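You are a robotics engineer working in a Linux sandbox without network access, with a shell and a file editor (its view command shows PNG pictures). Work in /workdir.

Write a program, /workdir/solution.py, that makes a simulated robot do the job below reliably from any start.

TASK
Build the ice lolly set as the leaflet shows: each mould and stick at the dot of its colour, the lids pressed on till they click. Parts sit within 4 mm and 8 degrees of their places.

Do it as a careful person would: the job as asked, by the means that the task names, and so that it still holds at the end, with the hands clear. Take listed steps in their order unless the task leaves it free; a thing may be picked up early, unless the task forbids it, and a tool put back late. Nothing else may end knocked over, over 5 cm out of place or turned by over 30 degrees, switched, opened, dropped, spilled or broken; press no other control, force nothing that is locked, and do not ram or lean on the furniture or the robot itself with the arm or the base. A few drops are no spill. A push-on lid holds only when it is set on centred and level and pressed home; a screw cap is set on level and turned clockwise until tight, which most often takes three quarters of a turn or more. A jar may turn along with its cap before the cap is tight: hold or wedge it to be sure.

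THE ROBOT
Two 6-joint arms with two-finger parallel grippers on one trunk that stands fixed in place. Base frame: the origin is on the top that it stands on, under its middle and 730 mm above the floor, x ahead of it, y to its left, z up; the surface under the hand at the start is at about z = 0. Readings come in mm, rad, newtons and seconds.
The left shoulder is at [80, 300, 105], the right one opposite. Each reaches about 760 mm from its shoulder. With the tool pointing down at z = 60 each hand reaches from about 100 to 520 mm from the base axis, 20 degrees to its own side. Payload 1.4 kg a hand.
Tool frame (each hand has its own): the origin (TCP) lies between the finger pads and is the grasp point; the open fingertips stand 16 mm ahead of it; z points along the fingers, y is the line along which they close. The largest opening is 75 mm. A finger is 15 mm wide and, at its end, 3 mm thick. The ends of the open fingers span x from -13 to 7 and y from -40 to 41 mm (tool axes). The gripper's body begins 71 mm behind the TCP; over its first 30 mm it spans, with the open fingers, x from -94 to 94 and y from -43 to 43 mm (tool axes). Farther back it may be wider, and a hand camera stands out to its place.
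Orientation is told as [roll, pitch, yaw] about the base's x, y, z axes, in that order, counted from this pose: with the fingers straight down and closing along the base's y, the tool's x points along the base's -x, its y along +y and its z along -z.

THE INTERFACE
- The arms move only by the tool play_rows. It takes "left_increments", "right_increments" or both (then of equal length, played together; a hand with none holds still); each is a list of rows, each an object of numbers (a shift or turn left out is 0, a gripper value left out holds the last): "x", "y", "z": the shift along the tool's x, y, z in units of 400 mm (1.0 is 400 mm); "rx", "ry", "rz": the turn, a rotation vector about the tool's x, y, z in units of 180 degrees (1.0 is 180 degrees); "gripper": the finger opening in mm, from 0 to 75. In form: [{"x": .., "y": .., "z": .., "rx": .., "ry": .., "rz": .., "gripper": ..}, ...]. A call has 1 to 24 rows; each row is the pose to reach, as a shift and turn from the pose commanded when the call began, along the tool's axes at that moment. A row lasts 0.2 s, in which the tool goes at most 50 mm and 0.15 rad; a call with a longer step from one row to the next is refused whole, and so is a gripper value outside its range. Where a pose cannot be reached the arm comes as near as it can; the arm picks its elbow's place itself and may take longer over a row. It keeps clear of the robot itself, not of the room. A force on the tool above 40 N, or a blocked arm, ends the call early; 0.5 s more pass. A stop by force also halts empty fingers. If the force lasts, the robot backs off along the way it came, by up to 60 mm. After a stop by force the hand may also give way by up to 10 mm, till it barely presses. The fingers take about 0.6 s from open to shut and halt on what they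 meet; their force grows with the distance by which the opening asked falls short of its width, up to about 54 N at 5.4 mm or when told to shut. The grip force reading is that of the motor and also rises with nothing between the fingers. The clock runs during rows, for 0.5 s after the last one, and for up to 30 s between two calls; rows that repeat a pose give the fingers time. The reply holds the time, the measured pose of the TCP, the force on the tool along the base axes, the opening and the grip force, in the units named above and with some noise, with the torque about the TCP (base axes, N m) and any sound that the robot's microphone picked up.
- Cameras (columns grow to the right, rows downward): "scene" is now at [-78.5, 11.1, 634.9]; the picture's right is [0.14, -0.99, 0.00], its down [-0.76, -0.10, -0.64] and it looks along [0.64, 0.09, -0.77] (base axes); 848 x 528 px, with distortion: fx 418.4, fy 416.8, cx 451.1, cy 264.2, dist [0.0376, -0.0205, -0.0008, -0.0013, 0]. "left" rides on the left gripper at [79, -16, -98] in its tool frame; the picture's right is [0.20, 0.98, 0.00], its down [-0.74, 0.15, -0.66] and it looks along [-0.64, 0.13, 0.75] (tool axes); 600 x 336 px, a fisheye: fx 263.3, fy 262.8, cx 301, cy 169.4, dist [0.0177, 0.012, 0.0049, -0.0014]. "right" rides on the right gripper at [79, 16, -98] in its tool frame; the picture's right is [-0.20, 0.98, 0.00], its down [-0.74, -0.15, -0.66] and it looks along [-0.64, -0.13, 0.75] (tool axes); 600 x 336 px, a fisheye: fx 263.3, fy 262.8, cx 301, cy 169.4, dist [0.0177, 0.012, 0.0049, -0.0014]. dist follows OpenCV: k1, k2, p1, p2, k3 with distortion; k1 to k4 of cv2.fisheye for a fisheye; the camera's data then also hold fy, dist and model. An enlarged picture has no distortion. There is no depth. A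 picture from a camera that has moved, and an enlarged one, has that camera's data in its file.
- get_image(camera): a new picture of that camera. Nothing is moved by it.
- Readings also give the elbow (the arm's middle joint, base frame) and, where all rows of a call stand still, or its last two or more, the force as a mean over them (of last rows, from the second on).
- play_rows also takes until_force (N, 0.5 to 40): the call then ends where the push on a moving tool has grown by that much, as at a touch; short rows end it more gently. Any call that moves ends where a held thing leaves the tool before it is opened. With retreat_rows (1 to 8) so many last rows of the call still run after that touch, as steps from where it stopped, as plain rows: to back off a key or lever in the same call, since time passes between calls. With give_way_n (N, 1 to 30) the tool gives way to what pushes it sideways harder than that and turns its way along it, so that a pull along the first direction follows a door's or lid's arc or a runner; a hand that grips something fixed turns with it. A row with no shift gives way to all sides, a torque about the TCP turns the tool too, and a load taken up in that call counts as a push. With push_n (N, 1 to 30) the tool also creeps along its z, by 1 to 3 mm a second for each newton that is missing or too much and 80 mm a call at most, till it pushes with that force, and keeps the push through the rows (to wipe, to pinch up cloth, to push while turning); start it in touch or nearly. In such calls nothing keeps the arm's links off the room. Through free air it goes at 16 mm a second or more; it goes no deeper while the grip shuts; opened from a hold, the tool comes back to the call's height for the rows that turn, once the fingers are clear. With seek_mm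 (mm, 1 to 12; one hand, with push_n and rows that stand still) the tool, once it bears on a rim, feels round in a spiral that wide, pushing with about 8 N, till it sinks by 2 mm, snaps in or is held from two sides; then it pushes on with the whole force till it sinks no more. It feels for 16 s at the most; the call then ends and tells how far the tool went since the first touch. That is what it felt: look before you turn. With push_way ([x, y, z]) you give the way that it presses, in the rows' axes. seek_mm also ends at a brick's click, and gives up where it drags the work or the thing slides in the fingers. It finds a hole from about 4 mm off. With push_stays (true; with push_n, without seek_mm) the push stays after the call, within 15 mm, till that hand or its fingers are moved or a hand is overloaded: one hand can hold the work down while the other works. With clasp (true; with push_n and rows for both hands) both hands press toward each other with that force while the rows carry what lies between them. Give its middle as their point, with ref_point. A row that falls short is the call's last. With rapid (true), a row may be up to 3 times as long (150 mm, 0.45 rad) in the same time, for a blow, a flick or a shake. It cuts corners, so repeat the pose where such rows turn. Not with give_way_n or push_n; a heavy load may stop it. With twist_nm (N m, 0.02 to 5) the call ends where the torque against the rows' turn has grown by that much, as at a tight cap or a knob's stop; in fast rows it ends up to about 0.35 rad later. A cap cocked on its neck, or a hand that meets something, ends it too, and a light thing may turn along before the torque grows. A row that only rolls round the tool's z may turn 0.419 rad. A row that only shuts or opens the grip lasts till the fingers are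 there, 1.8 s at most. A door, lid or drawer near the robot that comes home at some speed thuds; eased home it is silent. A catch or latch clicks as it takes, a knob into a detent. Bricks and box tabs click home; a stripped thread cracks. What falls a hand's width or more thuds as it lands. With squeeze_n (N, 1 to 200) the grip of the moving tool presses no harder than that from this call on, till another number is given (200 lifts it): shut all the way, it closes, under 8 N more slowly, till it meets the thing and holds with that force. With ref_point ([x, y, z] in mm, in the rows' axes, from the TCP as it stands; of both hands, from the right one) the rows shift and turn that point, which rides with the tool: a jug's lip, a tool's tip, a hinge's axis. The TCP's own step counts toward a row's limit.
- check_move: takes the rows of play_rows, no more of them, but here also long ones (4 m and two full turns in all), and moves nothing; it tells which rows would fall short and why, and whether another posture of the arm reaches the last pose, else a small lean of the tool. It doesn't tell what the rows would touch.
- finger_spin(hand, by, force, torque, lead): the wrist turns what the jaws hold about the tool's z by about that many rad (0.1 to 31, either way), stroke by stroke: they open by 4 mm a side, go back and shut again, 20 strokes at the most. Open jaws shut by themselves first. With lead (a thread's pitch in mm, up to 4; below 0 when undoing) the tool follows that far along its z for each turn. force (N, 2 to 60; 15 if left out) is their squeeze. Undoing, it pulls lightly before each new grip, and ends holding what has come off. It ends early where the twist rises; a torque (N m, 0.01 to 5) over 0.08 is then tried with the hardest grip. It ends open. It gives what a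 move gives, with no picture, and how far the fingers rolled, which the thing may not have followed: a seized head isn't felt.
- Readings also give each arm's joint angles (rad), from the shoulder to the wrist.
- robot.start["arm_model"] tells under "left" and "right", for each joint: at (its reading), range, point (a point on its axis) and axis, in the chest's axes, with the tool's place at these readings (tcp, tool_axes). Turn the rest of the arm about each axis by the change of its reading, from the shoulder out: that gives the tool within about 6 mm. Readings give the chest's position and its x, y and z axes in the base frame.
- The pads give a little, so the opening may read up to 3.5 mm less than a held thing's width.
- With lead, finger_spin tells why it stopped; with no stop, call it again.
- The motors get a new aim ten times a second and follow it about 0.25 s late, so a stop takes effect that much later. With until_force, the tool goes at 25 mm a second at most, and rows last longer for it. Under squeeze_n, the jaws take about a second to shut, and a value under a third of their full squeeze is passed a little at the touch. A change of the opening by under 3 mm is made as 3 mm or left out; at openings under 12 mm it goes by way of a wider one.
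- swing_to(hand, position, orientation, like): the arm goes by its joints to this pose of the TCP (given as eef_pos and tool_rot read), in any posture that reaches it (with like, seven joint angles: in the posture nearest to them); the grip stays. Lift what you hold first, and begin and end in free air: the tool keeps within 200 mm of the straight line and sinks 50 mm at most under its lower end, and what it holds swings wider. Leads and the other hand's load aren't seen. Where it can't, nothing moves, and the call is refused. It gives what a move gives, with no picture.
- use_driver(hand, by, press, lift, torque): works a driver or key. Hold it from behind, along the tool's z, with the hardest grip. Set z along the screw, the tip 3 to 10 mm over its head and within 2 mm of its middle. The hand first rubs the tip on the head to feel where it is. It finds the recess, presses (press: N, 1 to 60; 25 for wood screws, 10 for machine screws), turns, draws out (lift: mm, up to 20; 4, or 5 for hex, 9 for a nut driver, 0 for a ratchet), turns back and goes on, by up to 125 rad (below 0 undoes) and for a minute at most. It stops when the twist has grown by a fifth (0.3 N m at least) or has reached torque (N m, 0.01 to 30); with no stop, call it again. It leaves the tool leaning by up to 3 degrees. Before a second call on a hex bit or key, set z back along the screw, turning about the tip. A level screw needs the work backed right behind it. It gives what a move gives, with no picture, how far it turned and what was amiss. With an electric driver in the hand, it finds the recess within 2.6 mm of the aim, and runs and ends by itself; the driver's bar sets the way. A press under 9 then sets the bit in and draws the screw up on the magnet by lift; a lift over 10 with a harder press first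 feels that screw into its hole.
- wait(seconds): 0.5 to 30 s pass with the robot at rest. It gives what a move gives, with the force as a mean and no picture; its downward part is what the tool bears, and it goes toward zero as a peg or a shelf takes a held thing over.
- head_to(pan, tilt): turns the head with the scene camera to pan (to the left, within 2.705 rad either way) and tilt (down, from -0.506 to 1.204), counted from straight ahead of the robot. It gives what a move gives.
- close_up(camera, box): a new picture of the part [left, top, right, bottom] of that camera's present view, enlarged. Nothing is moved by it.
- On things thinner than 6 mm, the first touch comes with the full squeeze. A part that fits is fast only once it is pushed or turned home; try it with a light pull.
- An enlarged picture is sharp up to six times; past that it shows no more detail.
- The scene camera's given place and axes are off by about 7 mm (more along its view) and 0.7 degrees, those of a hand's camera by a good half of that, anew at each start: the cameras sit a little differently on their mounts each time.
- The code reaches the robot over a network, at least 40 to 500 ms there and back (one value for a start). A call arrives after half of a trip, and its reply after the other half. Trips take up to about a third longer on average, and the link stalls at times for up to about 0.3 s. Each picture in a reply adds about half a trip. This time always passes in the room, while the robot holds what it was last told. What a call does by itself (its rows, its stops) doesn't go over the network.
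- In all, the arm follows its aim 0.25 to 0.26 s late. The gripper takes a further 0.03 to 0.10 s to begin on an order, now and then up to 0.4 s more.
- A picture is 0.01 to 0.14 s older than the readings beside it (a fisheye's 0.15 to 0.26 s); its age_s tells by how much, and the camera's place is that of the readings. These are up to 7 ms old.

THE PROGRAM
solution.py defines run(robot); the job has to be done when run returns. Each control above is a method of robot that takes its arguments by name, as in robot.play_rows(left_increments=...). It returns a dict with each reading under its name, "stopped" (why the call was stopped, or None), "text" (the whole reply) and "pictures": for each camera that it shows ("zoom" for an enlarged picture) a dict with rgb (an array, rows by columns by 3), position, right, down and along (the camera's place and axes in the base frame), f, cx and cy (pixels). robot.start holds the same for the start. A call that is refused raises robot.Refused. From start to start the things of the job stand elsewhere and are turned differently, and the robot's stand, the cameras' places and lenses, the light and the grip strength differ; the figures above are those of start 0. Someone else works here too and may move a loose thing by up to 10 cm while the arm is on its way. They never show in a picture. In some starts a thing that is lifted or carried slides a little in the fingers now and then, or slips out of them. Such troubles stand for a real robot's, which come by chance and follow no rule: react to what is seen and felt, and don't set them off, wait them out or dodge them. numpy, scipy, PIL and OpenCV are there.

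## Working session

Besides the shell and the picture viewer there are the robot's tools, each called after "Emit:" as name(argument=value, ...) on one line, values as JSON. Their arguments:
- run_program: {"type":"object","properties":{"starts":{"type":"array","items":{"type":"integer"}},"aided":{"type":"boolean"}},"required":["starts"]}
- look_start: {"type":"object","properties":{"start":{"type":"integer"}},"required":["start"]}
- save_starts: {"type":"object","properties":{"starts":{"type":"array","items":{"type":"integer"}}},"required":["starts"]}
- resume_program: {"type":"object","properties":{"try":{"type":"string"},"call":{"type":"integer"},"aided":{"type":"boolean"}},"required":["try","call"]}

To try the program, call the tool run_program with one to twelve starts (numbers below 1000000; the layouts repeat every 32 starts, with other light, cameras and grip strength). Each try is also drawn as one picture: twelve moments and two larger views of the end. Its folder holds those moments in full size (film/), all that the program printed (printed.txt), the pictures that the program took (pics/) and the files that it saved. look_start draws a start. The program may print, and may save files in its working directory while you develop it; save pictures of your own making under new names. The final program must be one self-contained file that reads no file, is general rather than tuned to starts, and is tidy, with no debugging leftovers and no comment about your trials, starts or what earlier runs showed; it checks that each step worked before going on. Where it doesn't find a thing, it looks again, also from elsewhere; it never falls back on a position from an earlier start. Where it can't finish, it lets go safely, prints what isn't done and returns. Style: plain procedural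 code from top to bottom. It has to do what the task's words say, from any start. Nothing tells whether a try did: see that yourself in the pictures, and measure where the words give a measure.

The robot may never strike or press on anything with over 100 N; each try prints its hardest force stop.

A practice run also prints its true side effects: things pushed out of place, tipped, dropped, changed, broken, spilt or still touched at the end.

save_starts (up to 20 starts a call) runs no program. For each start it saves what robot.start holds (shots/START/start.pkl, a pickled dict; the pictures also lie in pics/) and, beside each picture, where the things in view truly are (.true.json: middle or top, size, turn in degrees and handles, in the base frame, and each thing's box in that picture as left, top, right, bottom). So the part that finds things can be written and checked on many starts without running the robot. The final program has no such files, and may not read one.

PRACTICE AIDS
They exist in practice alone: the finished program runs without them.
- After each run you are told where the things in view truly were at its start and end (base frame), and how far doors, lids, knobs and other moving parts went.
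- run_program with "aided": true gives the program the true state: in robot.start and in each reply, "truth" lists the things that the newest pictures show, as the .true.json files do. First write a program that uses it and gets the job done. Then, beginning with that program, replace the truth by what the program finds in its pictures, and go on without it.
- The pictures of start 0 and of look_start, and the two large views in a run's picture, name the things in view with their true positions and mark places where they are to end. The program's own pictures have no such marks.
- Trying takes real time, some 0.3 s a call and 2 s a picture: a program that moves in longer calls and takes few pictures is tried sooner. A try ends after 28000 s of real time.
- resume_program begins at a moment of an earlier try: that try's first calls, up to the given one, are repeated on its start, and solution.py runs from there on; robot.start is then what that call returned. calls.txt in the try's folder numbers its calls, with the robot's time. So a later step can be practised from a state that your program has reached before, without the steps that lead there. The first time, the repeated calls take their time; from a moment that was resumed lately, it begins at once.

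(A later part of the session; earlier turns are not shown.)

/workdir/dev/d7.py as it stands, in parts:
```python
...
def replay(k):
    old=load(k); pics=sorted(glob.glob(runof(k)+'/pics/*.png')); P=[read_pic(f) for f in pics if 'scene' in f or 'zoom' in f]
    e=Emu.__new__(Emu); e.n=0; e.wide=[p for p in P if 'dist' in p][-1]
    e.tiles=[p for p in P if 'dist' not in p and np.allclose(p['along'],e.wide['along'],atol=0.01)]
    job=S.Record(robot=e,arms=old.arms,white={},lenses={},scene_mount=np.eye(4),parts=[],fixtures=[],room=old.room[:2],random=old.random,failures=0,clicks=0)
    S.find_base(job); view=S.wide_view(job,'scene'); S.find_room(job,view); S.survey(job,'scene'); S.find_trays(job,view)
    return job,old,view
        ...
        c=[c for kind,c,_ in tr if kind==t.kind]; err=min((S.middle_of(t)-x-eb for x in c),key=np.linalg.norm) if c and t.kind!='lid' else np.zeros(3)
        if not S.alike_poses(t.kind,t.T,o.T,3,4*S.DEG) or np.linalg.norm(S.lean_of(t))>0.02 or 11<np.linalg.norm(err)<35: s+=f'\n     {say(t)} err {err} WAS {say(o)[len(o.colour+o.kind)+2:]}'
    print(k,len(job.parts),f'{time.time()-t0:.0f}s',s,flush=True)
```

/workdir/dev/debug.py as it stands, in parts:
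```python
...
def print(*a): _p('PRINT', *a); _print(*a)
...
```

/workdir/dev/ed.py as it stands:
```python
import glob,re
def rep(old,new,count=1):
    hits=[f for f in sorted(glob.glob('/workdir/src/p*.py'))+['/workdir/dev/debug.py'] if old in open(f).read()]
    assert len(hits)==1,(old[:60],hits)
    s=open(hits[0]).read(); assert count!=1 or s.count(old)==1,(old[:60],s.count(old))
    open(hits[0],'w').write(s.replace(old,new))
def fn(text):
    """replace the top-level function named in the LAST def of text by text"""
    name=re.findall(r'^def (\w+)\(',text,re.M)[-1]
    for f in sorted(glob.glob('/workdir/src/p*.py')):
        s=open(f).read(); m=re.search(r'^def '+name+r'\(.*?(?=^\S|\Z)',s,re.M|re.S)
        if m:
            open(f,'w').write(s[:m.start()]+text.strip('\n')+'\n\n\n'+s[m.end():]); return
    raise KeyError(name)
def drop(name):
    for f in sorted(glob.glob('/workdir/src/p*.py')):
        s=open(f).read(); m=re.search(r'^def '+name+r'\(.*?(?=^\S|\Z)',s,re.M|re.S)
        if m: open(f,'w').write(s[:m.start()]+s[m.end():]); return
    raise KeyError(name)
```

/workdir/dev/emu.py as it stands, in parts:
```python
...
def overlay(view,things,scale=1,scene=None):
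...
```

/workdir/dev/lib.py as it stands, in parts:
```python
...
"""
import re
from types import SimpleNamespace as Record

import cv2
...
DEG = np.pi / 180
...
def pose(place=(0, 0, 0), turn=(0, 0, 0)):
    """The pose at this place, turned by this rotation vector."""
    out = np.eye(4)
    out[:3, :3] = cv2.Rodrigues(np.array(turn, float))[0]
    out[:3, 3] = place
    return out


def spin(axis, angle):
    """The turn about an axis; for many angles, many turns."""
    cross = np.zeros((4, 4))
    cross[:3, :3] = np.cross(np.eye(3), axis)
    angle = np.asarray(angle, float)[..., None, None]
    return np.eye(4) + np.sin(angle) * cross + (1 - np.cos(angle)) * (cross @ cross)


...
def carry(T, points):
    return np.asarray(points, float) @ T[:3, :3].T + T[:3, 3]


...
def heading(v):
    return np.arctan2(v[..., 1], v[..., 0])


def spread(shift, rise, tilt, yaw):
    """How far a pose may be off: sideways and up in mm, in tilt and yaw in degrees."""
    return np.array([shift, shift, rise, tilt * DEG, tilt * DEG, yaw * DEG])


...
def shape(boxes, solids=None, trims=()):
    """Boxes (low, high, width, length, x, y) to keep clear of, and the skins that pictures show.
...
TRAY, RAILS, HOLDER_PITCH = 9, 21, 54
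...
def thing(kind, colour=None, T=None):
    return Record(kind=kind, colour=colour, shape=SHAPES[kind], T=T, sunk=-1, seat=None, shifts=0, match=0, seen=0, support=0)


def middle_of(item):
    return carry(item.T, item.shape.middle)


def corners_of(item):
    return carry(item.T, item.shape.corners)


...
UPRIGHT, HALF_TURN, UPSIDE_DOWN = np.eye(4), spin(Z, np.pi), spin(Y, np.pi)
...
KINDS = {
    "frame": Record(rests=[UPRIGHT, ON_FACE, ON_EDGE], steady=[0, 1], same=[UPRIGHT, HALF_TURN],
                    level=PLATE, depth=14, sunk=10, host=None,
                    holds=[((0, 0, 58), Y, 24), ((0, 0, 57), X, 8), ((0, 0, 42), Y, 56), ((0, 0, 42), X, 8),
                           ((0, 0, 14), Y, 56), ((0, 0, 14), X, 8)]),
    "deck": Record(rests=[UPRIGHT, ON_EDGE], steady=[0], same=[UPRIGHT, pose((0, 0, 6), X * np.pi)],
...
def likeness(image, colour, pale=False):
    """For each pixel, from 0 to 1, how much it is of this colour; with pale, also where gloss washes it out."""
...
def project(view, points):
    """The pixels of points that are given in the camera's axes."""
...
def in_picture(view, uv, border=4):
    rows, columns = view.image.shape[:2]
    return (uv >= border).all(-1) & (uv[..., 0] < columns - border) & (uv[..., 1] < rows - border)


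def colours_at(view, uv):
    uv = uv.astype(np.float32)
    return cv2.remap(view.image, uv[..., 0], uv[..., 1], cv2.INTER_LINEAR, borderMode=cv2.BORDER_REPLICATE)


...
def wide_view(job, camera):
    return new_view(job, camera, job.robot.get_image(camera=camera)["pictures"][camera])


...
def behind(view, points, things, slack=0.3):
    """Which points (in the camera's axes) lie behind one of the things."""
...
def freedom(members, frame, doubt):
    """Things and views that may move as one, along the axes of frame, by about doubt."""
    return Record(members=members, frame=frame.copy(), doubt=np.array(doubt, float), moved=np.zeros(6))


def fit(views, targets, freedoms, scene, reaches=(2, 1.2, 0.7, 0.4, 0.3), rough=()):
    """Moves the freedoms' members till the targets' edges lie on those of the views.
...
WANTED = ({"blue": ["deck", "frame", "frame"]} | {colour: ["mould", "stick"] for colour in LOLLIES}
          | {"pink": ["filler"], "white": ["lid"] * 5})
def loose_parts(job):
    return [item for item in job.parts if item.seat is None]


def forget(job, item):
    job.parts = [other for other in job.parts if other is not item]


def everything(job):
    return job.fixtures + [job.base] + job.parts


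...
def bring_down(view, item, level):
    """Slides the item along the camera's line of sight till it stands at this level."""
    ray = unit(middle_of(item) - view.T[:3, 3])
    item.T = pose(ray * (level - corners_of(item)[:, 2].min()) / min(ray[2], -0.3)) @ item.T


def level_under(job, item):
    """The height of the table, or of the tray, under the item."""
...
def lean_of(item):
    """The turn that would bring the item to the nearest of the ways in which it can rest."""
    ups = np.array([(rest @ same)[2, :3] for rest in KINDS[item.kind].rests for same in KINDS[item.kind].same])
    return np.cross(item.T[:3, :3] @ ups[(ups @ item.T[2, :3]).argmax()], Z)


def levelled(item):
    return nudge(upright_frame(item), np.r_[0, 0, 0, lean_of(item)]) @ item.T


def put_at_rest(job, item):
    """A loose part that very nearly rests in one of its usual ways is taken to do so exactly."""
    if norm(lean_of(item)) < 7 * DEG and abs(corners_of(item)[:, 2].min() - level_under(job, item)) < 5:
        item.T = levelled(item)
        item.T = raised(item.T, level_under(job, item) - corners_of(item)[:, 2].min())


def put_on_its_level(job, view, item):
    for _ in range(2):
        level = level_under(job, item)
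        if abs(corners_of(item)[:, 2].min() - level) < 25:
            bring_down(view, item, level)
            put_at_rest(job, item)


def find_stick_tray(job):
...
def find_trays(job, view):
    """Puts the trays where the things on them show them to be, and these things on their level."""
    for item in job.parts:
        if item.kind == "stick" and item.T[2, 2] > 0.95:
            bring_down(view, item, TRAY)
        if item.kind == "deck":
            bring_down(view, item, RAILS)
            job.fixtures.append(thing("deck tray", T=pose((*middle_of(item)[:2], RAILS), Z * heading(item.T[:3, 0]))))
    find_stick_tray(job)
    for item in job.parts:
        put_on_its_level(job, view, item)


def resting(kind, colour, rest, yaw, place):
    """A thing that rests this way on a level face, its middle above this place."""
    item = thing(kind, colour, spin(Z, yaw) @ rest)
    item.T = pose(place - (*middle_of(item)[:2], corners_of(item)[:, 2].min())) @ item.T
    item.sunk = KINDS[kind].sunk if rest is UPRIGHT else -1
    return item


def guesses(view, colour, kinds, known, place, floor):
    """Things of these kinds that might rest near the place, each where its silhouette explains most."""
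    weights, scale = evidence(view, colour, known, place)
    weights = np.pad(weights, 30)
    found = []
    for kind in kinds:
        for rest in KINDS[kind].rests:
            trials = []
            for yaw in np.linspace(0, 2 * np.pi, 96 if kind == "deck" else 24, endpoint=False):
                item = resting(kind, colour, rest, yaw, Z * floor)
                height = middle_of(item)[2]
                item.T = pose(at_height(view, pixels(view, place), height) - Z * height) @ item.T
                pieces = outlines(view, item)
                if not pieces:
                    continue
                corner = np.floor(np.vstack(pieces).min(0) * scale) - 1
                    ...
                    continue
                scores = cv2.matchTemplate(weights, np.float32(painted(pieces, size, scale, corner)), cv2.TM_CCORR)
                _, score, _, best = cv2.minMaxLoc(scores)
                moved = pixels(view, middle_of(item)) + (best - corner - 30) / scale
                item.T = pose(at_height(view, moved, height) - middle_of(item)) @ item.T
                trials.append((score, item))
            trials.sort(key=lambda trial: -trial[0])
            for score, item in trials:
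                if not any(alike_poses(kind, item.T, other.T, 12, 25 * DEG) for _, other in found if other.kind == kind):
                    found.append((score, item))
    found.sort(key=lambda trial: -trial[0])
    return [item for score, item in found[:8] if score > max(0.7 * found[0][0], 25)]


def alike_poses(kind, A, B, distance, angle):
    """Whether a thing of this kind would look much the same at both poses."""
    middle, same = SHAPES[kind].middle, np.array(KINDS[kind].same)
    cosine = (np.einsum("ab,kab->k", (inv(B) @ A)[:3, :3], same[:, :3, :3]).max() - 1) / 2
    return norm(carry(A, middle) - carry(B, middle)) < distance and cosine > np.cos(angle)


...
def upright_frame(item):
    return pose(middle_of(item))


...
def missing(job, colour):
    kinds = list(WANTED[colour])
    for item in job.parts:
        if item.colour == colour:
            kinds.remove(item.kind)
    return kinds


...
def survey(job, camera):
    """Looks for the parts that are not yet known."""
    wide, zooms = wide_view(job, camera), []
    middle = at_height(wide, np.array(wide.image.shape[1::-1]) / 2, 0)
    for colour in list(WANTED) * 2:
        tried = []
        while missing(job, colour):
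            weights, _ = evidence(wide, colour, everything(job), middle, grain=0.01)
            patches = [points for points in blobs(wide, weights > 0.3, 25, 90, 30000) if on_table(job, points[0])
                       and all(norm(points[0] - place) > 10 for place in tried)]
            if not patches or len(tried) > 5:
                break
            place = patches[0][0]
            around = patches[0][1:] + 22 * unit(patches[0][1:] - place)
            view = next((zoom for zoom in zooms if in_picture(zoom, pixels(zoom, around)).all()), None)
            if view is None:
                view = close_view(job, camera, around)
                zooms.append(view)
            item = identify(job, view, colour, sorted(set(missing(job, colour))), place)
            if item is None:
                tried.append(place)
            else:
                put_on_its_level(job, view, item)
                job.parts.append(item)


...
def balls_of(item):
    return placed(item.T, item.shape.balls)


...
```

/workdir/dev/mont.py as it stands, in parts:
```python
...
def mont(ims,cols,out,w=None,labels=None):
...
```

View /workdir/tmp/a.png

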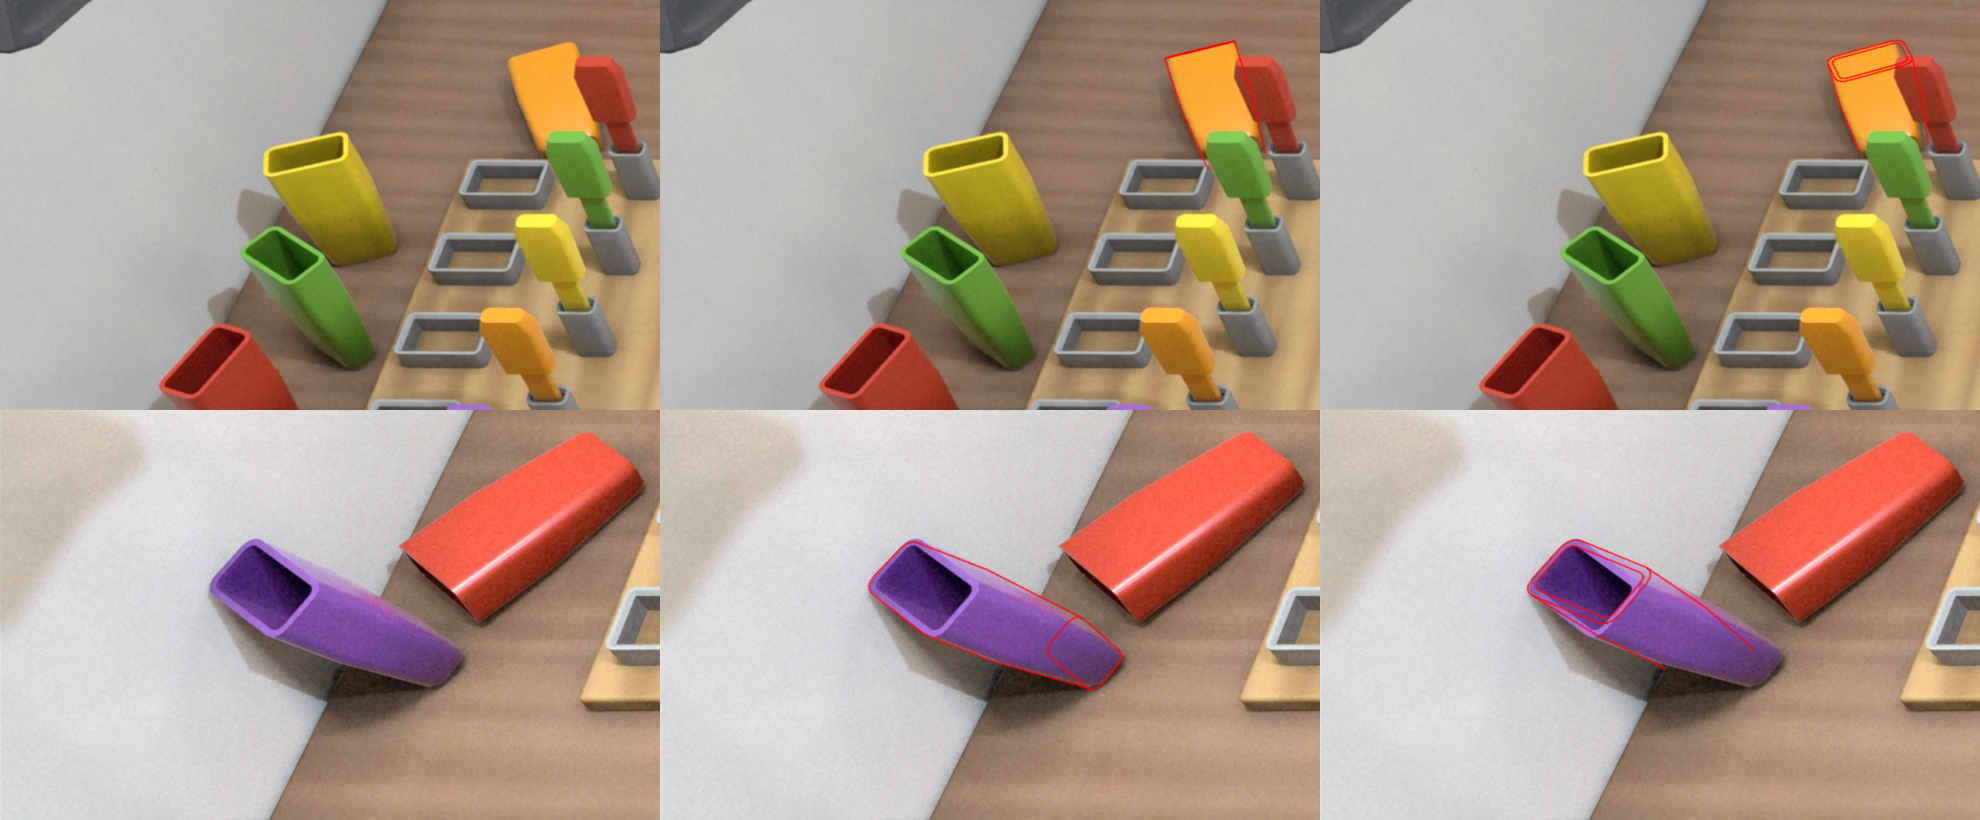

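```bash
cd /workdir/dev; cp -r ../src ../src_bak3; cat > ch8.py <<'E'
from ed import *
rep('''def guesses(view, colour, kinds, known, place, floor):
    """Things of these kinds that might rest near the place, each where its silhouette explains most."""''',
'''def guesses(view, colour, kinds, known, place, floor, leans):
    """Things of these kinds that might rest or lean near the place, each where its silhouette explains most."""''')
rep('''        for rest in KINDS[kind].rests:
            trials = []''','''        for rest in [lean @ rest for lean in leans for rest in KINDS[kind].rests]:
            trials = []''')
rep('''    item.sunk = KINDS[kind].sunk if rest is UPRIGHT else -1
''','''    item.sunk = KINDS[kind].sunk if rest[2, 2] > 0.999 else -1
''')
rep('''alike_poses(kind, item.T, other.T, 12, 25 * DEG)''','''alike_poses(kind, item.T, other.T, 12, 22 * DEG)''')
fn('''
def identify(job, view, colour, kinds, place, surely=False):
    """The thing of one of these kinds that the view shows near the place, or None. Most likely it rests level."""
    known, found = everything(job), []
    leans = [spin(axis, angle * DEG) for axis in (X, Y) for angle in (-16, 16)]
    for floor, ways, tilt in [(5, [UPRIGHT], 3), (5, leans, 15), (60, [UPRIGHT], 20)][:1 if surely else 3]:
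        trials = guesses(view, colour, kinds, known, place, floor, ways)
        for item in trials:
            fit([view], [item], [freedom([item], upright_frame(item), spread(15, 8 + tilt, tilt, 12))], known,
                (2, 1.2, 0.7, 0.4), (8, 5, 3))
        for best in sorted(trials, key=lambda item: -item.support)[:2]:
            level = thing(best.kind, colour, levelled(best))
            level.sunk = best.sunk
            fit([view], [level], [freedom([level], upright_frame(level), spread(6, 6, 1, 5))], known, (3, 2, 1.2, 0.7, 0.4))
            found += [item for item in (best, level) if item.match > (0.85 if surely else 0.65)
                      and item.seen > 1.8 * item.shape.radius and corners_of(item)[:, 2].min() > -20]
        if not trials or any(item.match > (0.85 if tilt < 10 else 0.65) for item in found):
            break
    return max(found, key=lambda item: item.support * (1.25 if norm(lean_of(item)) < 5 * DEG else 1), default=None)
''')
rep('''    """Looks for the parts that are not yet known."""''','''    """Looks for the parts that are not yet known: first for the plain ones, as these hide others."""''')
rep('''    for colour in list(WANTED) * 2:
''','''    for surely, colour in product((True, False, False), WANTED):
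''')
rep('''sorted(set(missing(job, colour))), place)''','''sorted(set(missing(job, colour))), place, surely)''')
rep('''import re
''','''import re
from itertools import product
''')
rep('''            job.fixtures.append(thing("deck tray", T=pose((*middle_of(item)[:2], RAILS), Z * heading(item.T[:3, 0]))))''',
'''            yaw = (heading(item.T[:3, 0]) + np.pi / 2) % np.pi - np.pi / 2
            job.fixtures.append(thing("deck tray", T=pose((*middle_of(item)[:2], RAILS), Z * yaw)))''')
fn('''
def put_on_its_level(job, view, item):
    """Sets an item that lies low on a tray if the line of sight meets one, else on the table."""
    if corners_of(item)[:, 2].min() < 34:
        bring_down(view, item, TRAY)
        bring_down(view, item, level_under(job, item))
        put_at_rest(job, item)
''')
E
python3 ch8.py; sed -i 's/S.alike_poses(t.kind,t.T,o.T,3,4\*S.DEG)/S.alike_poses(t.kind,t.T,o.T,16,9*S.DEG)/; s/11<np.linalg.norm(err)<35/(11<np.linalg.norm(err)<35 or abs(err[2])>4 and np.linalg.norm(err)<35)/' d7.py; python3 -c "import emu"; export NOBUILD=1 OMP_NUM_THREADS=1; (python3 d7.py "range(16)" > ../tmp/o1.txt 2>&1 &  python3 d7.py "range(16,32)" > ../tmp/o2.txt 2>&1; wait); cat ../tmp/o1.txt ../tmp/o2.txt
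```

```text
0 19 22s 
1 19 20s 
2 19 20s 
3 19 11s 
4 19 12s 
5 19 18s 
6 19 27s 
7 19 17s 
     white lid [223.8 224.1  10.4] yaw -12 tilt 32 m 0.99 seen 218 err [0. 0. 0.] WAS [223.8 223.8  10.4] yaw -12 tilt 32 m 0.99 seen 218
8 19 18s 
9 19 20s 
     blue frame [ 472.5 -176.2   13. ] yaw -173 tilt 90 m 1.00 seen 113 err [  9.8  93.4 -30. ] WAS [ 456.6 -267.9   43. ] yaw -173 tilt 0 m 0.98 seen 141
10 19 18s 
11 19 10s 
     white lid [514.1 165.1   8.7] yaw -263 tilt 10 m 0.98 seen 173 err [0. 0. 0.] WAS [512.  164.3   8.7] yaw -263 tilt 10 m 0.98 seen 173
12 19 9s 
13 19 8s 
14 19 16s 
     blue deck [ 365.1 -238.7   24. ] yaw -187 tilt 0 m 0.82 seen 1413 err [-1.8 -0.2  0. ] WAS [ 365.1 -238.8   24. ] yaw -7 tilt 0 m 0.89 seen 1415
15 19 9s 
16 19 20s 
17 19 11s 
18 19 19s 
19 19 19s 
20 19 10s 
21 19 14s 
22 19 18s 
     blue deck [ 339.  -174.2   24. ] yaw 1 tilt 0 m 0.75 seen 1409 err [ 0.8  0.3 -0. ] WAS [ 338.6 -175.7   24. ] yaw -179 tilt 0 m 0.83 seen 1394
23 19 18s 
     white lid [490.9 160.6  10.6] yaw -103 tilt 41 m 0.96 seen 173 err [0. 0. 0.] WAS [490.7 160.2  10.6] yaw 77 tilt 40 m 0.96 seen 173
24 19 18s 
25 19 20s 
26 19 12s 
27 19 11s 
     purple mould [262.5 481.9  39. ] yaw -31 tilt 14 m 0.83 seen 272 err [-3.7 -1.1  1. ] WAS [273.3 498.4  19.5] yaw -200 tilt 86 m 0.74 seen 277
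28 19 19s 
     white lid [501.9 176.7  10.3] yaw -90 tilt 31 m 0.99 seen 169 err [0. 0. 0.] WAS [501.8 176.4  10.3] yaw -270 tilt 31 m 0.99 seen 169
29 19 14s 
     blue frame [ 466.  -278.1   13. ] yaw -190 tilt 90 m 0.91 seen 152 err [ 36.5  87.8 -30. ] WAS [ 428.  -366.5   43. ] yaw -189 tilt 0 m 0.98 seen 166
     blue deck [ 346.7 -254.5   24. ] yaw -189 tilt 0 m 0.86 seen 1262 err [-3.7  1.5 -0. ] WAS [ 349.2 -255.7   24. ] yaw -9 tilt 0 m 0.80 seen 1446
30 19 8s 
31 19 16s 
     white lid [193.4 277.1   8.8] yaw 6 tilt 11 m 0.98 seen 268 err [0. 0. 0.] WAS [193.3 275.6   8.8] yaw 6 tilt 11 m 0.98 seen 268
```

```bash
cd /workdir/dev; cat > x5.py <<'E'
from d7 import *
import copy
ims=[]
oldfit=S.fit; oldid=S.identify; log=[]
def fit(views,targets,*a,**k):
    oldfit(views,targets,*a,**k); log.append((views[0],copy.copy(targets[0])))
S.fit=fit
def ident(job,view,colour,kinds,place,*a):
    log.clear(); r=oldid(job,view,colour,kinds,place,*a)
    if colour==want and sys.argv[2] in kinds:
        print('  try',kinds,place,a)
        for v,t in log: print('   ',say(t),f'sup {t.support:.0f} low {S.corners_of(t)[:,2].min():.0f}','<<<' if r is not None and np.allclose(t.T,r.T) else '') if t.kind==sys.argv[2] or t is r else 0
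        if r is not None and r.kind==sys.argv[2]: ims.append(overlay(view,[r],1))
    return r
S.identify=ident
for k,want in eval(sys.argv[1]):
    print(k); job,old,view=replay(k)
mont.mont(ims,2,'/workdir/tmp/a.png',900,['']*len(ims))
E
python3 x5.py "[(14,'blue'),(22,'blue'),(29,'blue'),(9,'blue')]" deck
```

```text
14
  try ['deck', 'frame'] [ 348.  -236.1   25. ] (True,)
    blue deck [ 369.1 -240.2   21.8] yaw -7 tilt 0 m 0.76 seen 1421 sup 1265 low 18 
    blue deck [ 373.  -242.9   16. ] yaw -187 tilt 2 m 0.80 seen 1409 sup 1231 low 10 
    blue deck [ 368.8 -240.    22.1] yaw -7 tilt 0 m 0.77 seen 1425 sup 1296 low 18 
    blue deck [ 372.4 -242.6   16.8] yaw -187 tilt 1 m 0.82 seen 1413 sup 1296 low 11 
  try ['deck', 'frame'] [ 432.3 -353.7   25. ] (True,)
    blue deck [ 369.  -240.2   21.8] yaw -7 tilt 0 m 0.76 seen 1421 sup 1267 low 18 
    blue deck [ 373.  -242.9   16. ] yaw -187 tilt 2 m 0.80 seen 1409 sup 1231 low 10 
    blue deck [ 368.8 -240.    22.1] yaw -7 tilt 0 m 0.77 seen 1425 sup 1295 low 18 
    blue deck [ 372.4 -242.6   16.8] yaw -187 tilt 1 m 0.82 seen 1413 sup 1298 low 11 
  try ['deck', 'frame'] [592.3 -44.3  25. ] (True,)
  try ['deck', 'frame'] [599.1 -80.   25. ] (True,)
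  try ['deck', 'frame'] [ 599.7 -190.2   25. ] (True,)
  try ['deck', 'frame'] [ 348.  -236.1   25. ] (False,)
    blue deck [ 369.1 -240.2   21.8] yaw -7 tilt 0 m 0.76 seen 1421 sup 1265 low 18 
    blue deck [ 373.  -242.9   16. ] yaw -187 tilt 2 m 0.80 seen 1409 sup 1231 low 10 
    blue deck [ 368.8 -240.    22.1] yaw -7 tilt 0 m 0.77 seen 1425 sup 1296 low 18 
    blue deck [ 372.4 -242.6   16.8] yaw -187 tilt 1 m 0.82 seen 1413 sup 1296 low 11 <<<
    blue deck [ 368.9 -240.1   22. ] yaw -7 tilt 0 m 0.76 seen 1419 sup 1256 low 18 
    blue deck [ 368.9 -240.1   22. ] yaw -7 tilt 0 m 0.76 seen 1418 sup 1258 low 18 
    blue deck [ 372.8 -242.8   16.2] yaw -187 tilt 2 m 0.80 seen 1408 sup 1229 low 10 
    blue deck [ 372.8 -242.8   16.3] yaw -187 tilt 2 m 0.80 seen 1408 sup 1230 low 10 
    blue deck [ 368.8 -240.    22.1] yaw -7 tilt 0 m 0.77 seen 1425 sup 1295 low 18 
    blue deck [ 368.8 -240.    22.1] yaw -7 tilt 0 m 0.77 seen 1425 sup 1296 low 18 
22
  try ['deck', 'frame'] [ 321.8 -174.1   25. ] (True,)
    blue deck [ 341.2 -175.1   21.7] yaw 1 tilt 0 m 0.75 seen 1410 sup 1217 low 18 
    blue deck [ 344.3 -177.1   16.9] yaw -179 tilt 2 m 0.78 seen 1380 sup 1159 low 11 
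    blue deck [ 341.  -175.1   22. ] yaw 1 tilt 0 m 0.75 seen 1408 sup 1221 low 18 
    blue deck [ 341.2 -175.2   21.6] yaw -179 tilt 0 m 0.66 seen 1397 sup 837 low 18 
  try ['deck', 'frame'] [ 453.1 -278.2   25. ] (True,)
    blue deck [ 389.1 -178.3   11.6] yaw 1 tilt 2 m 0.61 seen 1289 sup 561 low 3 
    blue deck [ 388.5 -178.1   12.2] yaw -179 tilt 1 m 0.60 seen 1281 sup 470 low 6 
    blue deck [ 388.4 -178.1   12.4] yaw 1 tilt 2 m 0.62 seen 1288 sup 581 low 5 
    blue deck [ 387.9 -177.9   12.9] yaw -179 tilt 1 m 0.62 seen 1282 sup 513 low 7 
  try ['deck', 'frame'] [ 385.5 -278.8   25. ] (True,)
    blue deck [ 341.2 -175.2   21.6] yaw 1 tilt 0 m 0.75 seen 1410 sup 1201 low 18 
    blue deck [ 344.3 -177.1   16.9] yaw -179 tilt 2 m 0.78 seen 1380 sup 1158 low 11 
    blue deck [ 341.  -175.1   22. ] yaw 1 tilt 0 m 0.75 seen 1408 sup 1221 low 18 
    blue deck [ 341.2 -175.2   21.6] yaw -179 tilt 0 m 0.66 seen 1397 sup 836 low 18 
  try ['deck', 'frame'] [ 542.7 -144.6   25. ] (True,)
  try ['deck', 'frame'] [540.6 -35.   25. ] (True,)
  try ['deck', 'frame'] [534.6   0.4  25. ] (True,)
  try ['deck', 'frame'] [ 321.8 -174.1   25. ] (False,)
    blue deck [ 341.2 -175.1   21.7] yaw 1 tilt 0 m 0.75 seen 1410 sup 1217 low 18 
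    blue deck [ 344.3 -177.1   16.9] yaw -179 tilt 2 m 0.78 seen 1380 sup 1159 low 11 
    blue deck [ 341.  -175.1   22. ] yaw 1 tilt 0 m 0.75 seen 1408 sup 1221 low 18 
    blue deck [ 341.2 -175.2   21.6] yaw -179 tilt 0 m 0.66 seen 1397 sup 837 low 18 
    blue deck [ 341.1 -175.1   21.8] yaw 1 tilt 0 m 0.75 seen 1409 sup 1229 low 18 
    blue deck [ 341.1 -175.1   21.8] yaw 1 tilt 0 m 0.75 seen 1409 sup 1231 low 18 <<<
    blue deck [ 344.2 -177.    17.1] yaw -179 tilt 2 m 0.78 seen 1380 sup 1169 low 11 
    blue deck [ 343.9 -176.9   17.5] yaw -179 tilt 2 m 0.80 seen 1395 sup 1203 low 11 
    blue deck [ 341.  -175.1   22. ] yaw 1 tilt 0 m 0.75 seen 1408 sup 1221 low 18 
    blue deck [ 341.  -175.1   22. ] yaw 1 tilt 0 m 0.75 seen 1408 sup 1220 low 18 
29
  try ['deck', 'frame'] [ 329.5 -251.5   25. ] (True,)
    blue deck [ 350.6 -256.    22.6] yaw -9 tilt 0 m 0.80 seen 1433 sup 1392 low 19 
    blue deck [ 354.  -258.7   17.4] yaw -189 tilt 1 m 0.83 seen 1427 sup 1347 low 12 
    blue deck [ 350.4 -255.9   22.8] yaw -9 tilt 0 m 0.80 seen 1432 sup 1386 low 19 
    blue deck [ 350.5 -256.    22.6] yaw -189 tilt 0 m 0.69 seen 1432 sup 982 low 19 
  try ['deck', 'frame'] [ 409.7 -372.2   25. ] (True,)
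    blue deck [ 350.6 -256.    22.6] yaw -9 tilt 0 m 0.80 seen 1433 sup 1390 low 19 
    blue deck [ 353.8 -258.6   17.6] yaw -189 tilt 1 m 0.83 seen 1427 sup 1355 low 12 
    blue deck [ 350.4 -255.9   22.8] yaw -9 tilt 0 m 0.80 seen 1432 sup 1386 low 19 
    blue deck [ 350.5 -256.    22.6] yaw -189 tilt 0 m 0.70 seen 1434 sup 1027 low 19 
  try ['deck', 'frame'] [576.  -49.7  25. ] (True,)
    blue deck [615.9 -94.7   8. ] yaw -98 tilt 0 m 0.00 seen 0 sup 0 low 5 
    blue deck [618.4 -96.6   8. ] yaw 86 tilt 0 m 0.00 seen 0 sup 0 low 5 
    blue deck [571.4 -95.6   0.8] yaw -90 tilt 1 m 0.65 seen 268 sup 80 low -3 
    blue deck [558.7 -96.2  29.5] yaw -5 tilt 90 m 0.26 seen 543 sup -244 low -6 
    blue deck [590.2 -87.9  33. ] yaw -98 tilt 90 m 0.00 seen 0 sup 0 low 5 
    blue deck [564.8 -80.   26.3] yaw 0 tilt 90 m 0.38 seen 318 sup -79 low -7 
    blue deck [571.3 -95.6   0.8] yaw -90 tilt 0 m 0.65 seen 271 sup 81 low -2 
    blue deck [615.9 -94.7   8. ] yaw -98 tilt 0 m 0.00 seen 0 sup 0 low 5 
  try ['deck', 'frame'] [580.4 -91.2  25. ] (True,)
    blue deck [615.8 -94.9   8. ] yaw -98 tilt 0 m 0.00 seen 0 sup 0 low 5 
    blue deck [603.8 -94.1   8. ] yaw -90 tilt 0 m 0.00 seen 0 sup 0 low 5 
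    blue deck [618.3 -95.1   8. ] yaw 86 tilt 0 m 0.00 seen 0 sup 0 low 5 
    blue deck [570.6 -95.7   1.6] yaw -90 tilt 1 m 0.65 seen 271 sup 81 low -3 
    blue deck [582.6 -88.3  30.9] yaw -79 tilt 89 m 0.25 seen 234 sup -114 low 2 
    blue deck [606.2 -94.3   8. ] yaw -266 tilt 0 m 0.00 seen 0 sup 0 low 5 
    blue deck [551.8 -94.8  34.2] yaw -64 tilt 86 m 0.29 seen 542 sup -227 low 0 
    blue deck [570.6 -95.7   1.5] yaw -90 tilt 0 m 0.65 seen 271 sup 81 low -2 
    blue deck [615.8 -94.9   8. ] yaw -98 tilt 0 m 0.00 seen 0 sup 0 low 5 
  try ['deck', 'frame'] [ 580.5 -200.6   25. ] (True,)
  try ['deck', 'frame'] [ 296.2 -245.9   25. ] (True,)
    blue deck [ 350.6 -256.    22.6] yaw -9 tilt 0 m 0.79 seen 1334 sup 1318 low 19 
    blue deck [ 355.2 -259.5   15.6] yaw -189 tilt 2 m 0.86 seen 1262 sup 1320 low 9 <<<
    blue deck [ 351.3 -256.6   21.5] yaw -189 tilt 0 m 0.71 seen 1259 sup 966 low 18 
    blue deck [ 350.4 -255.9   22.8] yaw -9 tilt 0 m 0.78 seen 1333 sup 1299 low 19 
9
  try ['deck', 'frame'] [ 336.7 -187.6   25. ] (True,)
    blue deck [ 356.1 -186.8   22.1] yaw 7 tilt 0 m 0.79 seen 1384 sup 1501 low 18 
    blue deck [ 356.1 -186.7   22.2] yaw -173 tilt 0 m 0.69 seen 1363 sup 1077 low 18 
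    blue deck [ 356.  -186.7   22.3] yaw 7 tilt 0 m 0.79 seen 1384 sup 1488 low 18 
    blue deck [ 355.9 -186.6   22.4] yaw -173 tilt 0 m 0.69 seen 1362 sup 1069 low 19 
  try ['deck', 'frame'] [ 478.4 -278.3   25. ] (True,)
    blue deck [ 396.2 -182.1   21.8] yaw 7 tilt 0 m 0.54 seen 1276 sup 469 low 18 
    blue deck [ 407.3 -187.2    7.5] yaw -172 tilt 3 m 0.59 seen 1257 sup 447 low -1 
    blue deck [ 395.9 -181.9   22.3] yaw 7 tilt 0 m 0.51 seen 1279 sup 418 low 18 
    blue deck [ 406.6 -187.     8.2] yaw -173 tilt 2 m 0.62 seen 1285 sup 529 low 1 
  try ['deck', 'frame'] [ 411.9 -286.6   25. ] (True,)
    blue deck [ 356.1 -186.8   22.1] yaw 7 tilt 0 m 0.79 seen 1384 sup 1503 low 18 
    blue deck [ 356.1 -186.7   22.2] yaw -173 tilt 0 m 0.69 seen 1363 sup 1087 low 18 
    blue deck [ 356.  -186.7   22.3] yaw 7 tilt 0 m 0.79 seen 1384 sup 1488 low 18 
    blue deck [ 355.9 -186.6   22.5] yaw -173 tilt 0 m 0.68 seen 1362 sup 1034 low 19 
  try ['deck', 'frame'] [599.5 -35.5  25. ] (True,)
  try ['deck', 'frame'] [ 302.6 -191.7   25. ] (True,)
    blue deck [ 356.2 -186.8   22. ] yaw 7 tilt 0 m 0.78 seen 1288 sup 1429 low 18 
    blue deck [ 356.1 -186.7   22.2] yaw -173 tilt 0 m 0.71 seen 1223 sup 1077 low 18 
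    blue deck [ 356.  -186.7   22.3] yaw 7 tilt 0 m 0.78 seen 1288 sup 1410 low 18 
    blue deck [ 355.9 -186.6   22.5] yaw -173 tilt 0 m 0.71 seen 1223 sup 1058 low 19 
  try ['deck', 'frame'] [599.5 -35.5  25. ] (True,)
    blue deck [637.7 -10.7   8. ] yaw 82 tilt 0 m 0.00 seen 0 sup 0 low 5 
    blue deck [637.7 -10.7   8. ] yaw -101 tilt 0 m 0.00 seen 0 sup 0 low 5 
    blue deck [550.9   2.1  51. ] yaw -22 tilt 89 m 0.32 seen 1266 sup -449 low 12 
    blue deck [578.3  -3.8  28.1] yaw -2 tilt 90 m 0.35 seen 576 sup -158 low -8 
    blue deck [556.9   0.8  45.6] yaw -68 tilt 93 m 0.31 seen 1295 sup -477 low 14 
    blue deck [611.8 -18.2  33. ] yaw -97 tilt 90 m 0.00 seen 4 sup -4 low 5 
    blue deck [578.3  -3.8  28.1] yaw 1 tilt 90 m 0.39 seen 561 sup -111 low -9 
    blue deck [625.4 -26.9   8. ] yaw -266 tilt 0 m 0.00 seen 0 sup 0 low 5 
    blue deck [637.7 -10.7   8. ] yaw 82 tilt 0 m 0.00 seen 0 sup 0 low 5 
    blue deck [637.7 -10.7   8. ] yaw -101 tilt 0 m 0.00 seen 0 sup 0 low 5 
  try ['deck', 'frame'] [ 599.9 -145.5   25. ] (True,)
    blue deck [636.4  -8.5   8. ] yaw 82 tilt 0 m 0.00 seen 0 sup 0 low 5 
    blue deck [636.3 -23.1   8. ] yaw -98 tilt 0 m 0.00 seen 0 sup 0 low 5 
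    blue deck [638.9  -3.7   8. ] yaw -101 tilt 0 m 0.00 seen 0 sup 0 low 5 
    blue deck [550.8   2.1  51.1] yaw -21 tilt 89 m 0.32 seen 1265 sup -443 low 12 
    blue deck [557.2   0.8  45.4] yaw -74 tilt 93 m 0.32 seen 1303 sup -451 low 15 
    blue deck [587.9  -5.7  19.3] yaw -3 tilt 90 m 0.69 seen 113 sup 43 low -14 
    blue deck [612.    3.3  32.9] yaw 4 tilt 90 m 0.08 seen 63 sup -53 low 5 
    blue deck [605.7  -1.9   8. ] yaw -90 tilt 0 m 0.00 seen 0 sup 0 low 5 
    blue deck [585.2  -5.2  16.2] yaw 22 tilt 90 m 0.39 seen 4 sup 14 low -12 
    blue deck [636.4  -8.5   8. ] yaw 82 tilt 0 m 0.00 seen 0 sup 0 low 5 
  try ['deck', 'frame'] [ 302.6 -191.7   25. ] (False,)
    blue deck [ 356.2 -186.8   22. ] yaw 7 tilt 0 m 0.78 seen 1288 sup 1429 low 18 <<<
    blue deck [ 356.1 -186.7   22.2] yaw -173 tilt 0 m 0.71 seen 1223 sup 1077 low 18 
    blue deck [ 356.  -186.7   22.3] yaw 7 tilt 0 m 0.78 seen 1288 sup 1410 low 18 
    blue deck [ 355.9 -186.6   22.5] yaw -173 tilt 0 m 0.71 seen 1223 sup 1058 low 19 
    blue deck [ 356.1 -186.7   22.2] yaw 7 tilt 0 m 0.77 seen 1288 sup 1400 low 18 
    blue deck [ 356.  -186.7   22.3] yaw -173 tilt 0 m 0.72 seen 1223 sup 1130 low 18 
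    blue deck [ 355.9 -186.7   22.4] yaw 7 tilt 0 m 0.78 seen 1287 sup 1409 low 18 
    blue deck [ 355.8 -186.6   22.6] yaw -173 tilt 0 m 0.71 seen 1223 sup 1093 low 19 
    blue deck [ 316.7 -191.7   21.4] yaw -173 tilt 0 m 0.63 seen 1224 sup 813 low 17 
    blue deck [ 356.  -186.7   22.3] yaw 7 tilt 0 m 0.78 seen 1288 sup 1412 low 18 
    blue deck [ 356.  -186.7   22.3] yaw 7 tilt 0 m 0.78 seen 1288 sup 1412 low 18 
```

View /workdir/tmp/a.png

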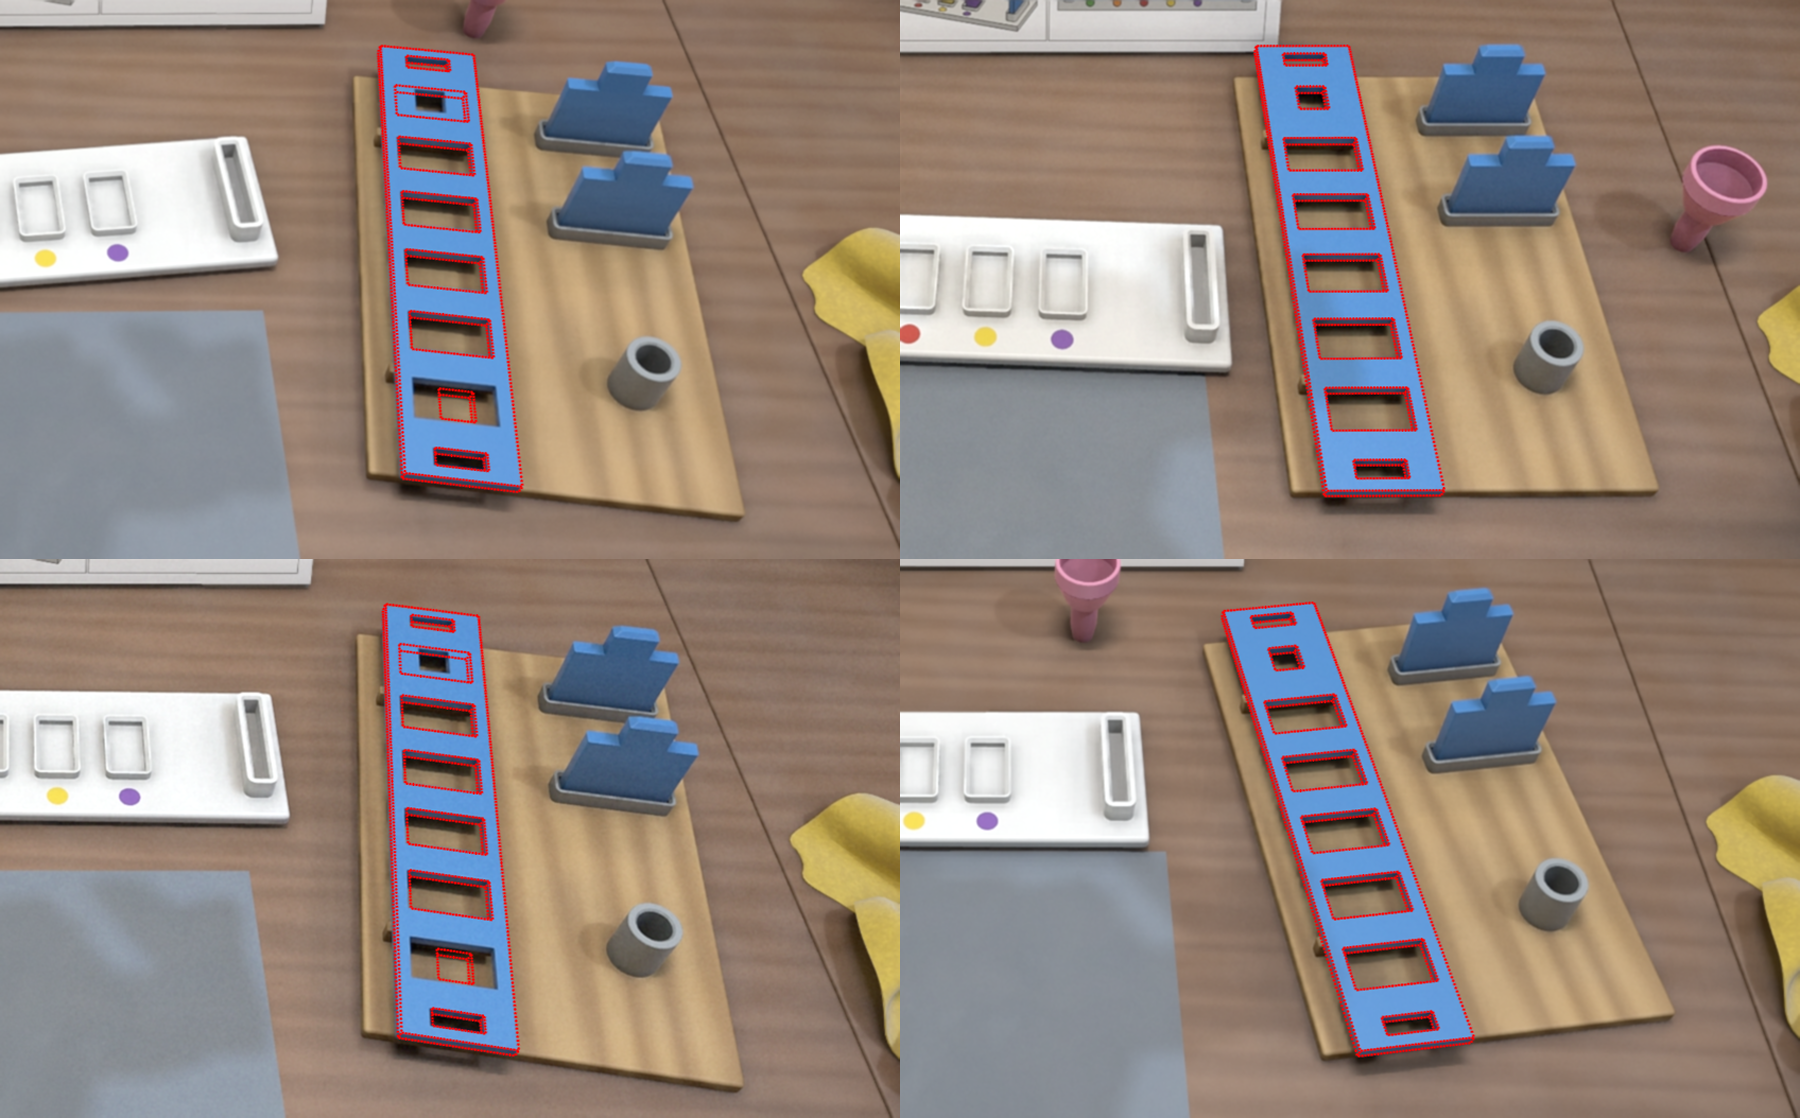

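```bash
cd /workdir/dev; cat > ch8.py <<'E'
from ed import *
fn('''
def colour_share(view, item, scene):
    """How much of the item's body shows its colour, where the view shows enough of it to tell."""
    points = carry(inv(view.T), balls_of(item)[:, :3])
    uv = project(view, points)
    uv = uv[in_picture(view, uv) & ~behind(view, points, [other for other in scene + view.robot if other is not item])]
    return likeness(colours_at(view, uv[None]), item.colour, pale=True).mean() if len(uv) > len(points) / 2 else 0.9


def surely_seen(item):
    return item.match > 0.85 or item.support > 6 * item.shape.radius


def identify(job, view, colour, kinds, place, surely=False):
    """The thing of one of these kinds that the view shows near the place, or None. Most likely it rests level."""
    known, found = everything(job), []
    leans = [spin(axis, angle * DEG) for axis in (X, Y) for angle in (-16, 16)]
    for floor, ways, tilt in [(5, [UPRIGHT], 3), (5, leans, 15), (60, [UPRIGHT], 20)][:1 if surely else 3]:
        trials = guesses(view, colour, kinds, known, place, floor, ways)
        for item in trials:
            fit([view], [item], [freedom([item], upright_frame(item), spread(15, 8 + tilt, tilt, 12))], known,
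                (2, 1.2, 0.7, 0.4), (8, 5, 3))
        for best in sorted(trials, key=lambda item: -item.support)[:2]:
            level = thing(best.kind, colour, levelled(best))
            level.sunk = best.sunk
            fit([view], [level], [freedom([level], upright_frame(level), spread(6, 6, 1, 5))], known, (3, 2, 1.2, 0.7, 0.4))
            found += [item for item in (best, level) if (surely_seen(item) if surely else item.match > 0.65)
                      and item.seen > 1.8 * item.shape.radius and corners_of(item)[:, 2].min() > -20]
        if not trials or any(surely_seen(item) or tilt > 10 for item in found):
            break
    return max(found, default=None, key=lambda item: item.support * colour_share(view, item, known) ** 4
               * (1.25 if norm(lean_of(item)) < 5 * DEG else 1))
''')
fn('''
def forget_the_gone(job):
    """Forgets each loose part whose colour no longer shows where it lay."""
    view = wide_view(job, "scene")
    for item in loose_parts(job):
        if colour_share(view, item, everything(job)) < 0.3:
            forget(job, item)
''')
E
python3 ch8.py; sed -i "s/f'sup {t.support:.0f} low/f'share {S.colour_share(v,t,S.everything(job)):.2f} sup {t.support:.0f} low/" x5.py; python3 x5.py "[(14,'blue'),(22,'blue'),(29,'blue'),(9,'blue')]" deck | cut -c1-150 | head -40; export NOBUILD=1 OMP_NUM_THREADS=1; (python3 d7.py "range(16)" > ../tmp/o1.txt 2>&1 &  python3 d7.py "range(16,32)" > ../tmp/o2.txt 2>&1; wait); cat ../tmp/o1.txt ../tmp/o2.txt | tr '\n' '|' | sed 's/|     /\n     /g' | cut -c1-250
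```

```text
14
  try ['deck', 'frame'] [ 348.  -236.1   25. ] (True,)
    blue deck [ 369.1 -240.2   21.8] yaw -7 tilt 0 m 0.76 seen 1421 share 1.00 sup 1265 low 18 
    blue deck [ 373.  -242.9   16. ] yaw -187 tilt 2 m 0.80 seen 1409 share 0.94 sup 1231 low 10 
    blue deck [ 368.8 -240.    22.1] yaw -7 tilt 0 m 0.77 seen 1425 share 1.00 sup 1296 low 18 <<<
    blue deck [ 372.4 -242.6   16.8] yaw -187 tilt 1 m 0.82 seen 1413 share 0.94 sup 1296 low 11 
22
  try ['deck', 'frame'] [ 321.8 -174.1   25. ] (True,)
    blue deck [ 341.2 -175.1   21.7] yaw 1 tilt 0 m 0.75 seen 1410 share 1.00 sup 1217 low 18 
    blue deck [ 344.3 -177.1   16.9] yaw -179 tilt 2 m 0.78 seen 1380 share 0.94 sup 1159 low 11 
    blue deck [ 341.  -175.1   22. ] yaw 1 tilt 0 m 0.75 seen 1408 share 1.00 sup 1221 low 18 <<<
    blue deck [ 341.2 -175.2   21.6] yaw -179 tilt 0 m 0.66 seen 1397 share 0.94 sup 837 low 18 
29
  try ['deck', 'frame'] [ 329.5 -251.5   25. ] (True,)
    blue deck [ 350.6 -256.    22.6] yaw -9 tilt 0 m 0.80 seen 1433 share 1.00 sup 1392 low 19 <<<
    blue deck [ 354.  -258.7   17.4] yaw -189 tilt 1 m 0.83 seen 1427 share 0.94 sup 1347 low 12 
    blue deck [ 350.4 -255.9   22.8] yaw -9 tilt 0 m 0.80 seen 1432 share 1.00 sup 1386 low 19 
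    blue deck [ 350.5 -256.    22.6] yaw -189 tilt 0 m 0.69 seen 1432 share 0.94 sup 982 low 19 
9
  try ['deck', 'frame'] [ 336.7 -187.6   25. ] (True,)
    blue deck [ 356.1 -186.8   22.1] yaw 7 tilt 0 m 0.79 seen 1384 share 1.00 sup 1501 low 18 <<<
    blue deck [ 356.1 -186.7   22.2] yaw -173 tilt 0 m 0.69 seen 1363 share 0.94 sup 1077 low 18 
    blue deck [ 356.  -186.7   22.3] yaw 7 tilt 0 m 0.79 seen 1384 share 1.00 sup 1488 low 18 
    blue deck [ 355.9 -186.6   22.4] yaw -173 tilt 0 m 0.69 seen 1362 share 0.94 sup 1069 low 19 
0 19 11s 
     green stick [391.8 359.4  58. ] yaw 0 tilt 0 m 0.69 seen 185 err [10.7 10.4 -0. ] WAS [379.2 349.2  58. ] yaw 0 tilt 0 m 0.90 seen 151|1 19 9s |2 19 10s |3 19 9s |4 19 9s |5 19 8s |6 19 9s |7 19 11s 
     white lid [223.8 224.2  10.4] yaw -12 tilt 32 m 0.99 seen 218 err [0. 0. 0.] WAS [223.8 223.8  10.4] yaw -12 tilt 32 m 0.99 seen 218|8 19 15s |9 19 8s |10 19 9s |11 19 9s 
     white lid [514.1 165.1   8.7] yaw -263 tilt 10 m 0.98 seen 173 err [0. 0. 0.] WAS [512.  164.3   8.7] yaw -263 tilt 10 m 0.98 seen 173|12 19 8s |13 19 8s |14 19 9s |15 19 8s |16 19 10s |17 19 10s |18 19 9s |19 19 9s |20 19 9s |21 19 10s |22 19 9
     blue deck [ 339.  -174.2   24. ] yaw 1 tilt 0 m 0.75 seen 1408 err [ 0.9  0.3 -0. ] WAS [ 338.6 -175.7   24. ] yaw -179 tilt 0 m 0.83 seen 1394|23 19 9s 
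     white lid [490.9 160.6  10.6] yaw -103 tilt 41 m 0.96 seen 173 err [0. 0. 0.] WAS [490.7 160.2  10.6] yaw 77 tilt 40 m 0.96 seen 173|24 19 8s |25 19 10s |26 19 8s |27 19 10s 
     purple mould [262.5 481.9  39. ] yaw -31 tilt 14 m 0.83 seen 272 err [-3.7 -1.1  1. ] WAS [273.3 498.4  19.5] yaw -200 tilt 86 m 0.74 seen 277|28 19 9s 
     white lid [501.9 176.7  10.3] yaw -90 tilt 31 m 0.99 seen 169 err [0. 0. 0.] WAS [501.8 176.4  10.3] yaw -270 tilt 31 m 0.99 seen 169|29 19 10s |30 19 8s |31 19 8s 
     blue deck [ 337.5 -168.    24. ] yaw -0 tilt 0 m 0.76 seen 1407 err [-1.7  0.5 -0. ] WAS [ 335.9 -169.    24. ] yaw -180 tilt 0 m 0.82 seen 1383
     white lid [193.4 277.1   8.8] yaw 6 tilt 11 m 0.98 seen 268 err [0. 0. 0.] WAS [193.3 275.6   8.8] yaw 6 tilt 11 m 0.98 seen 268|
```

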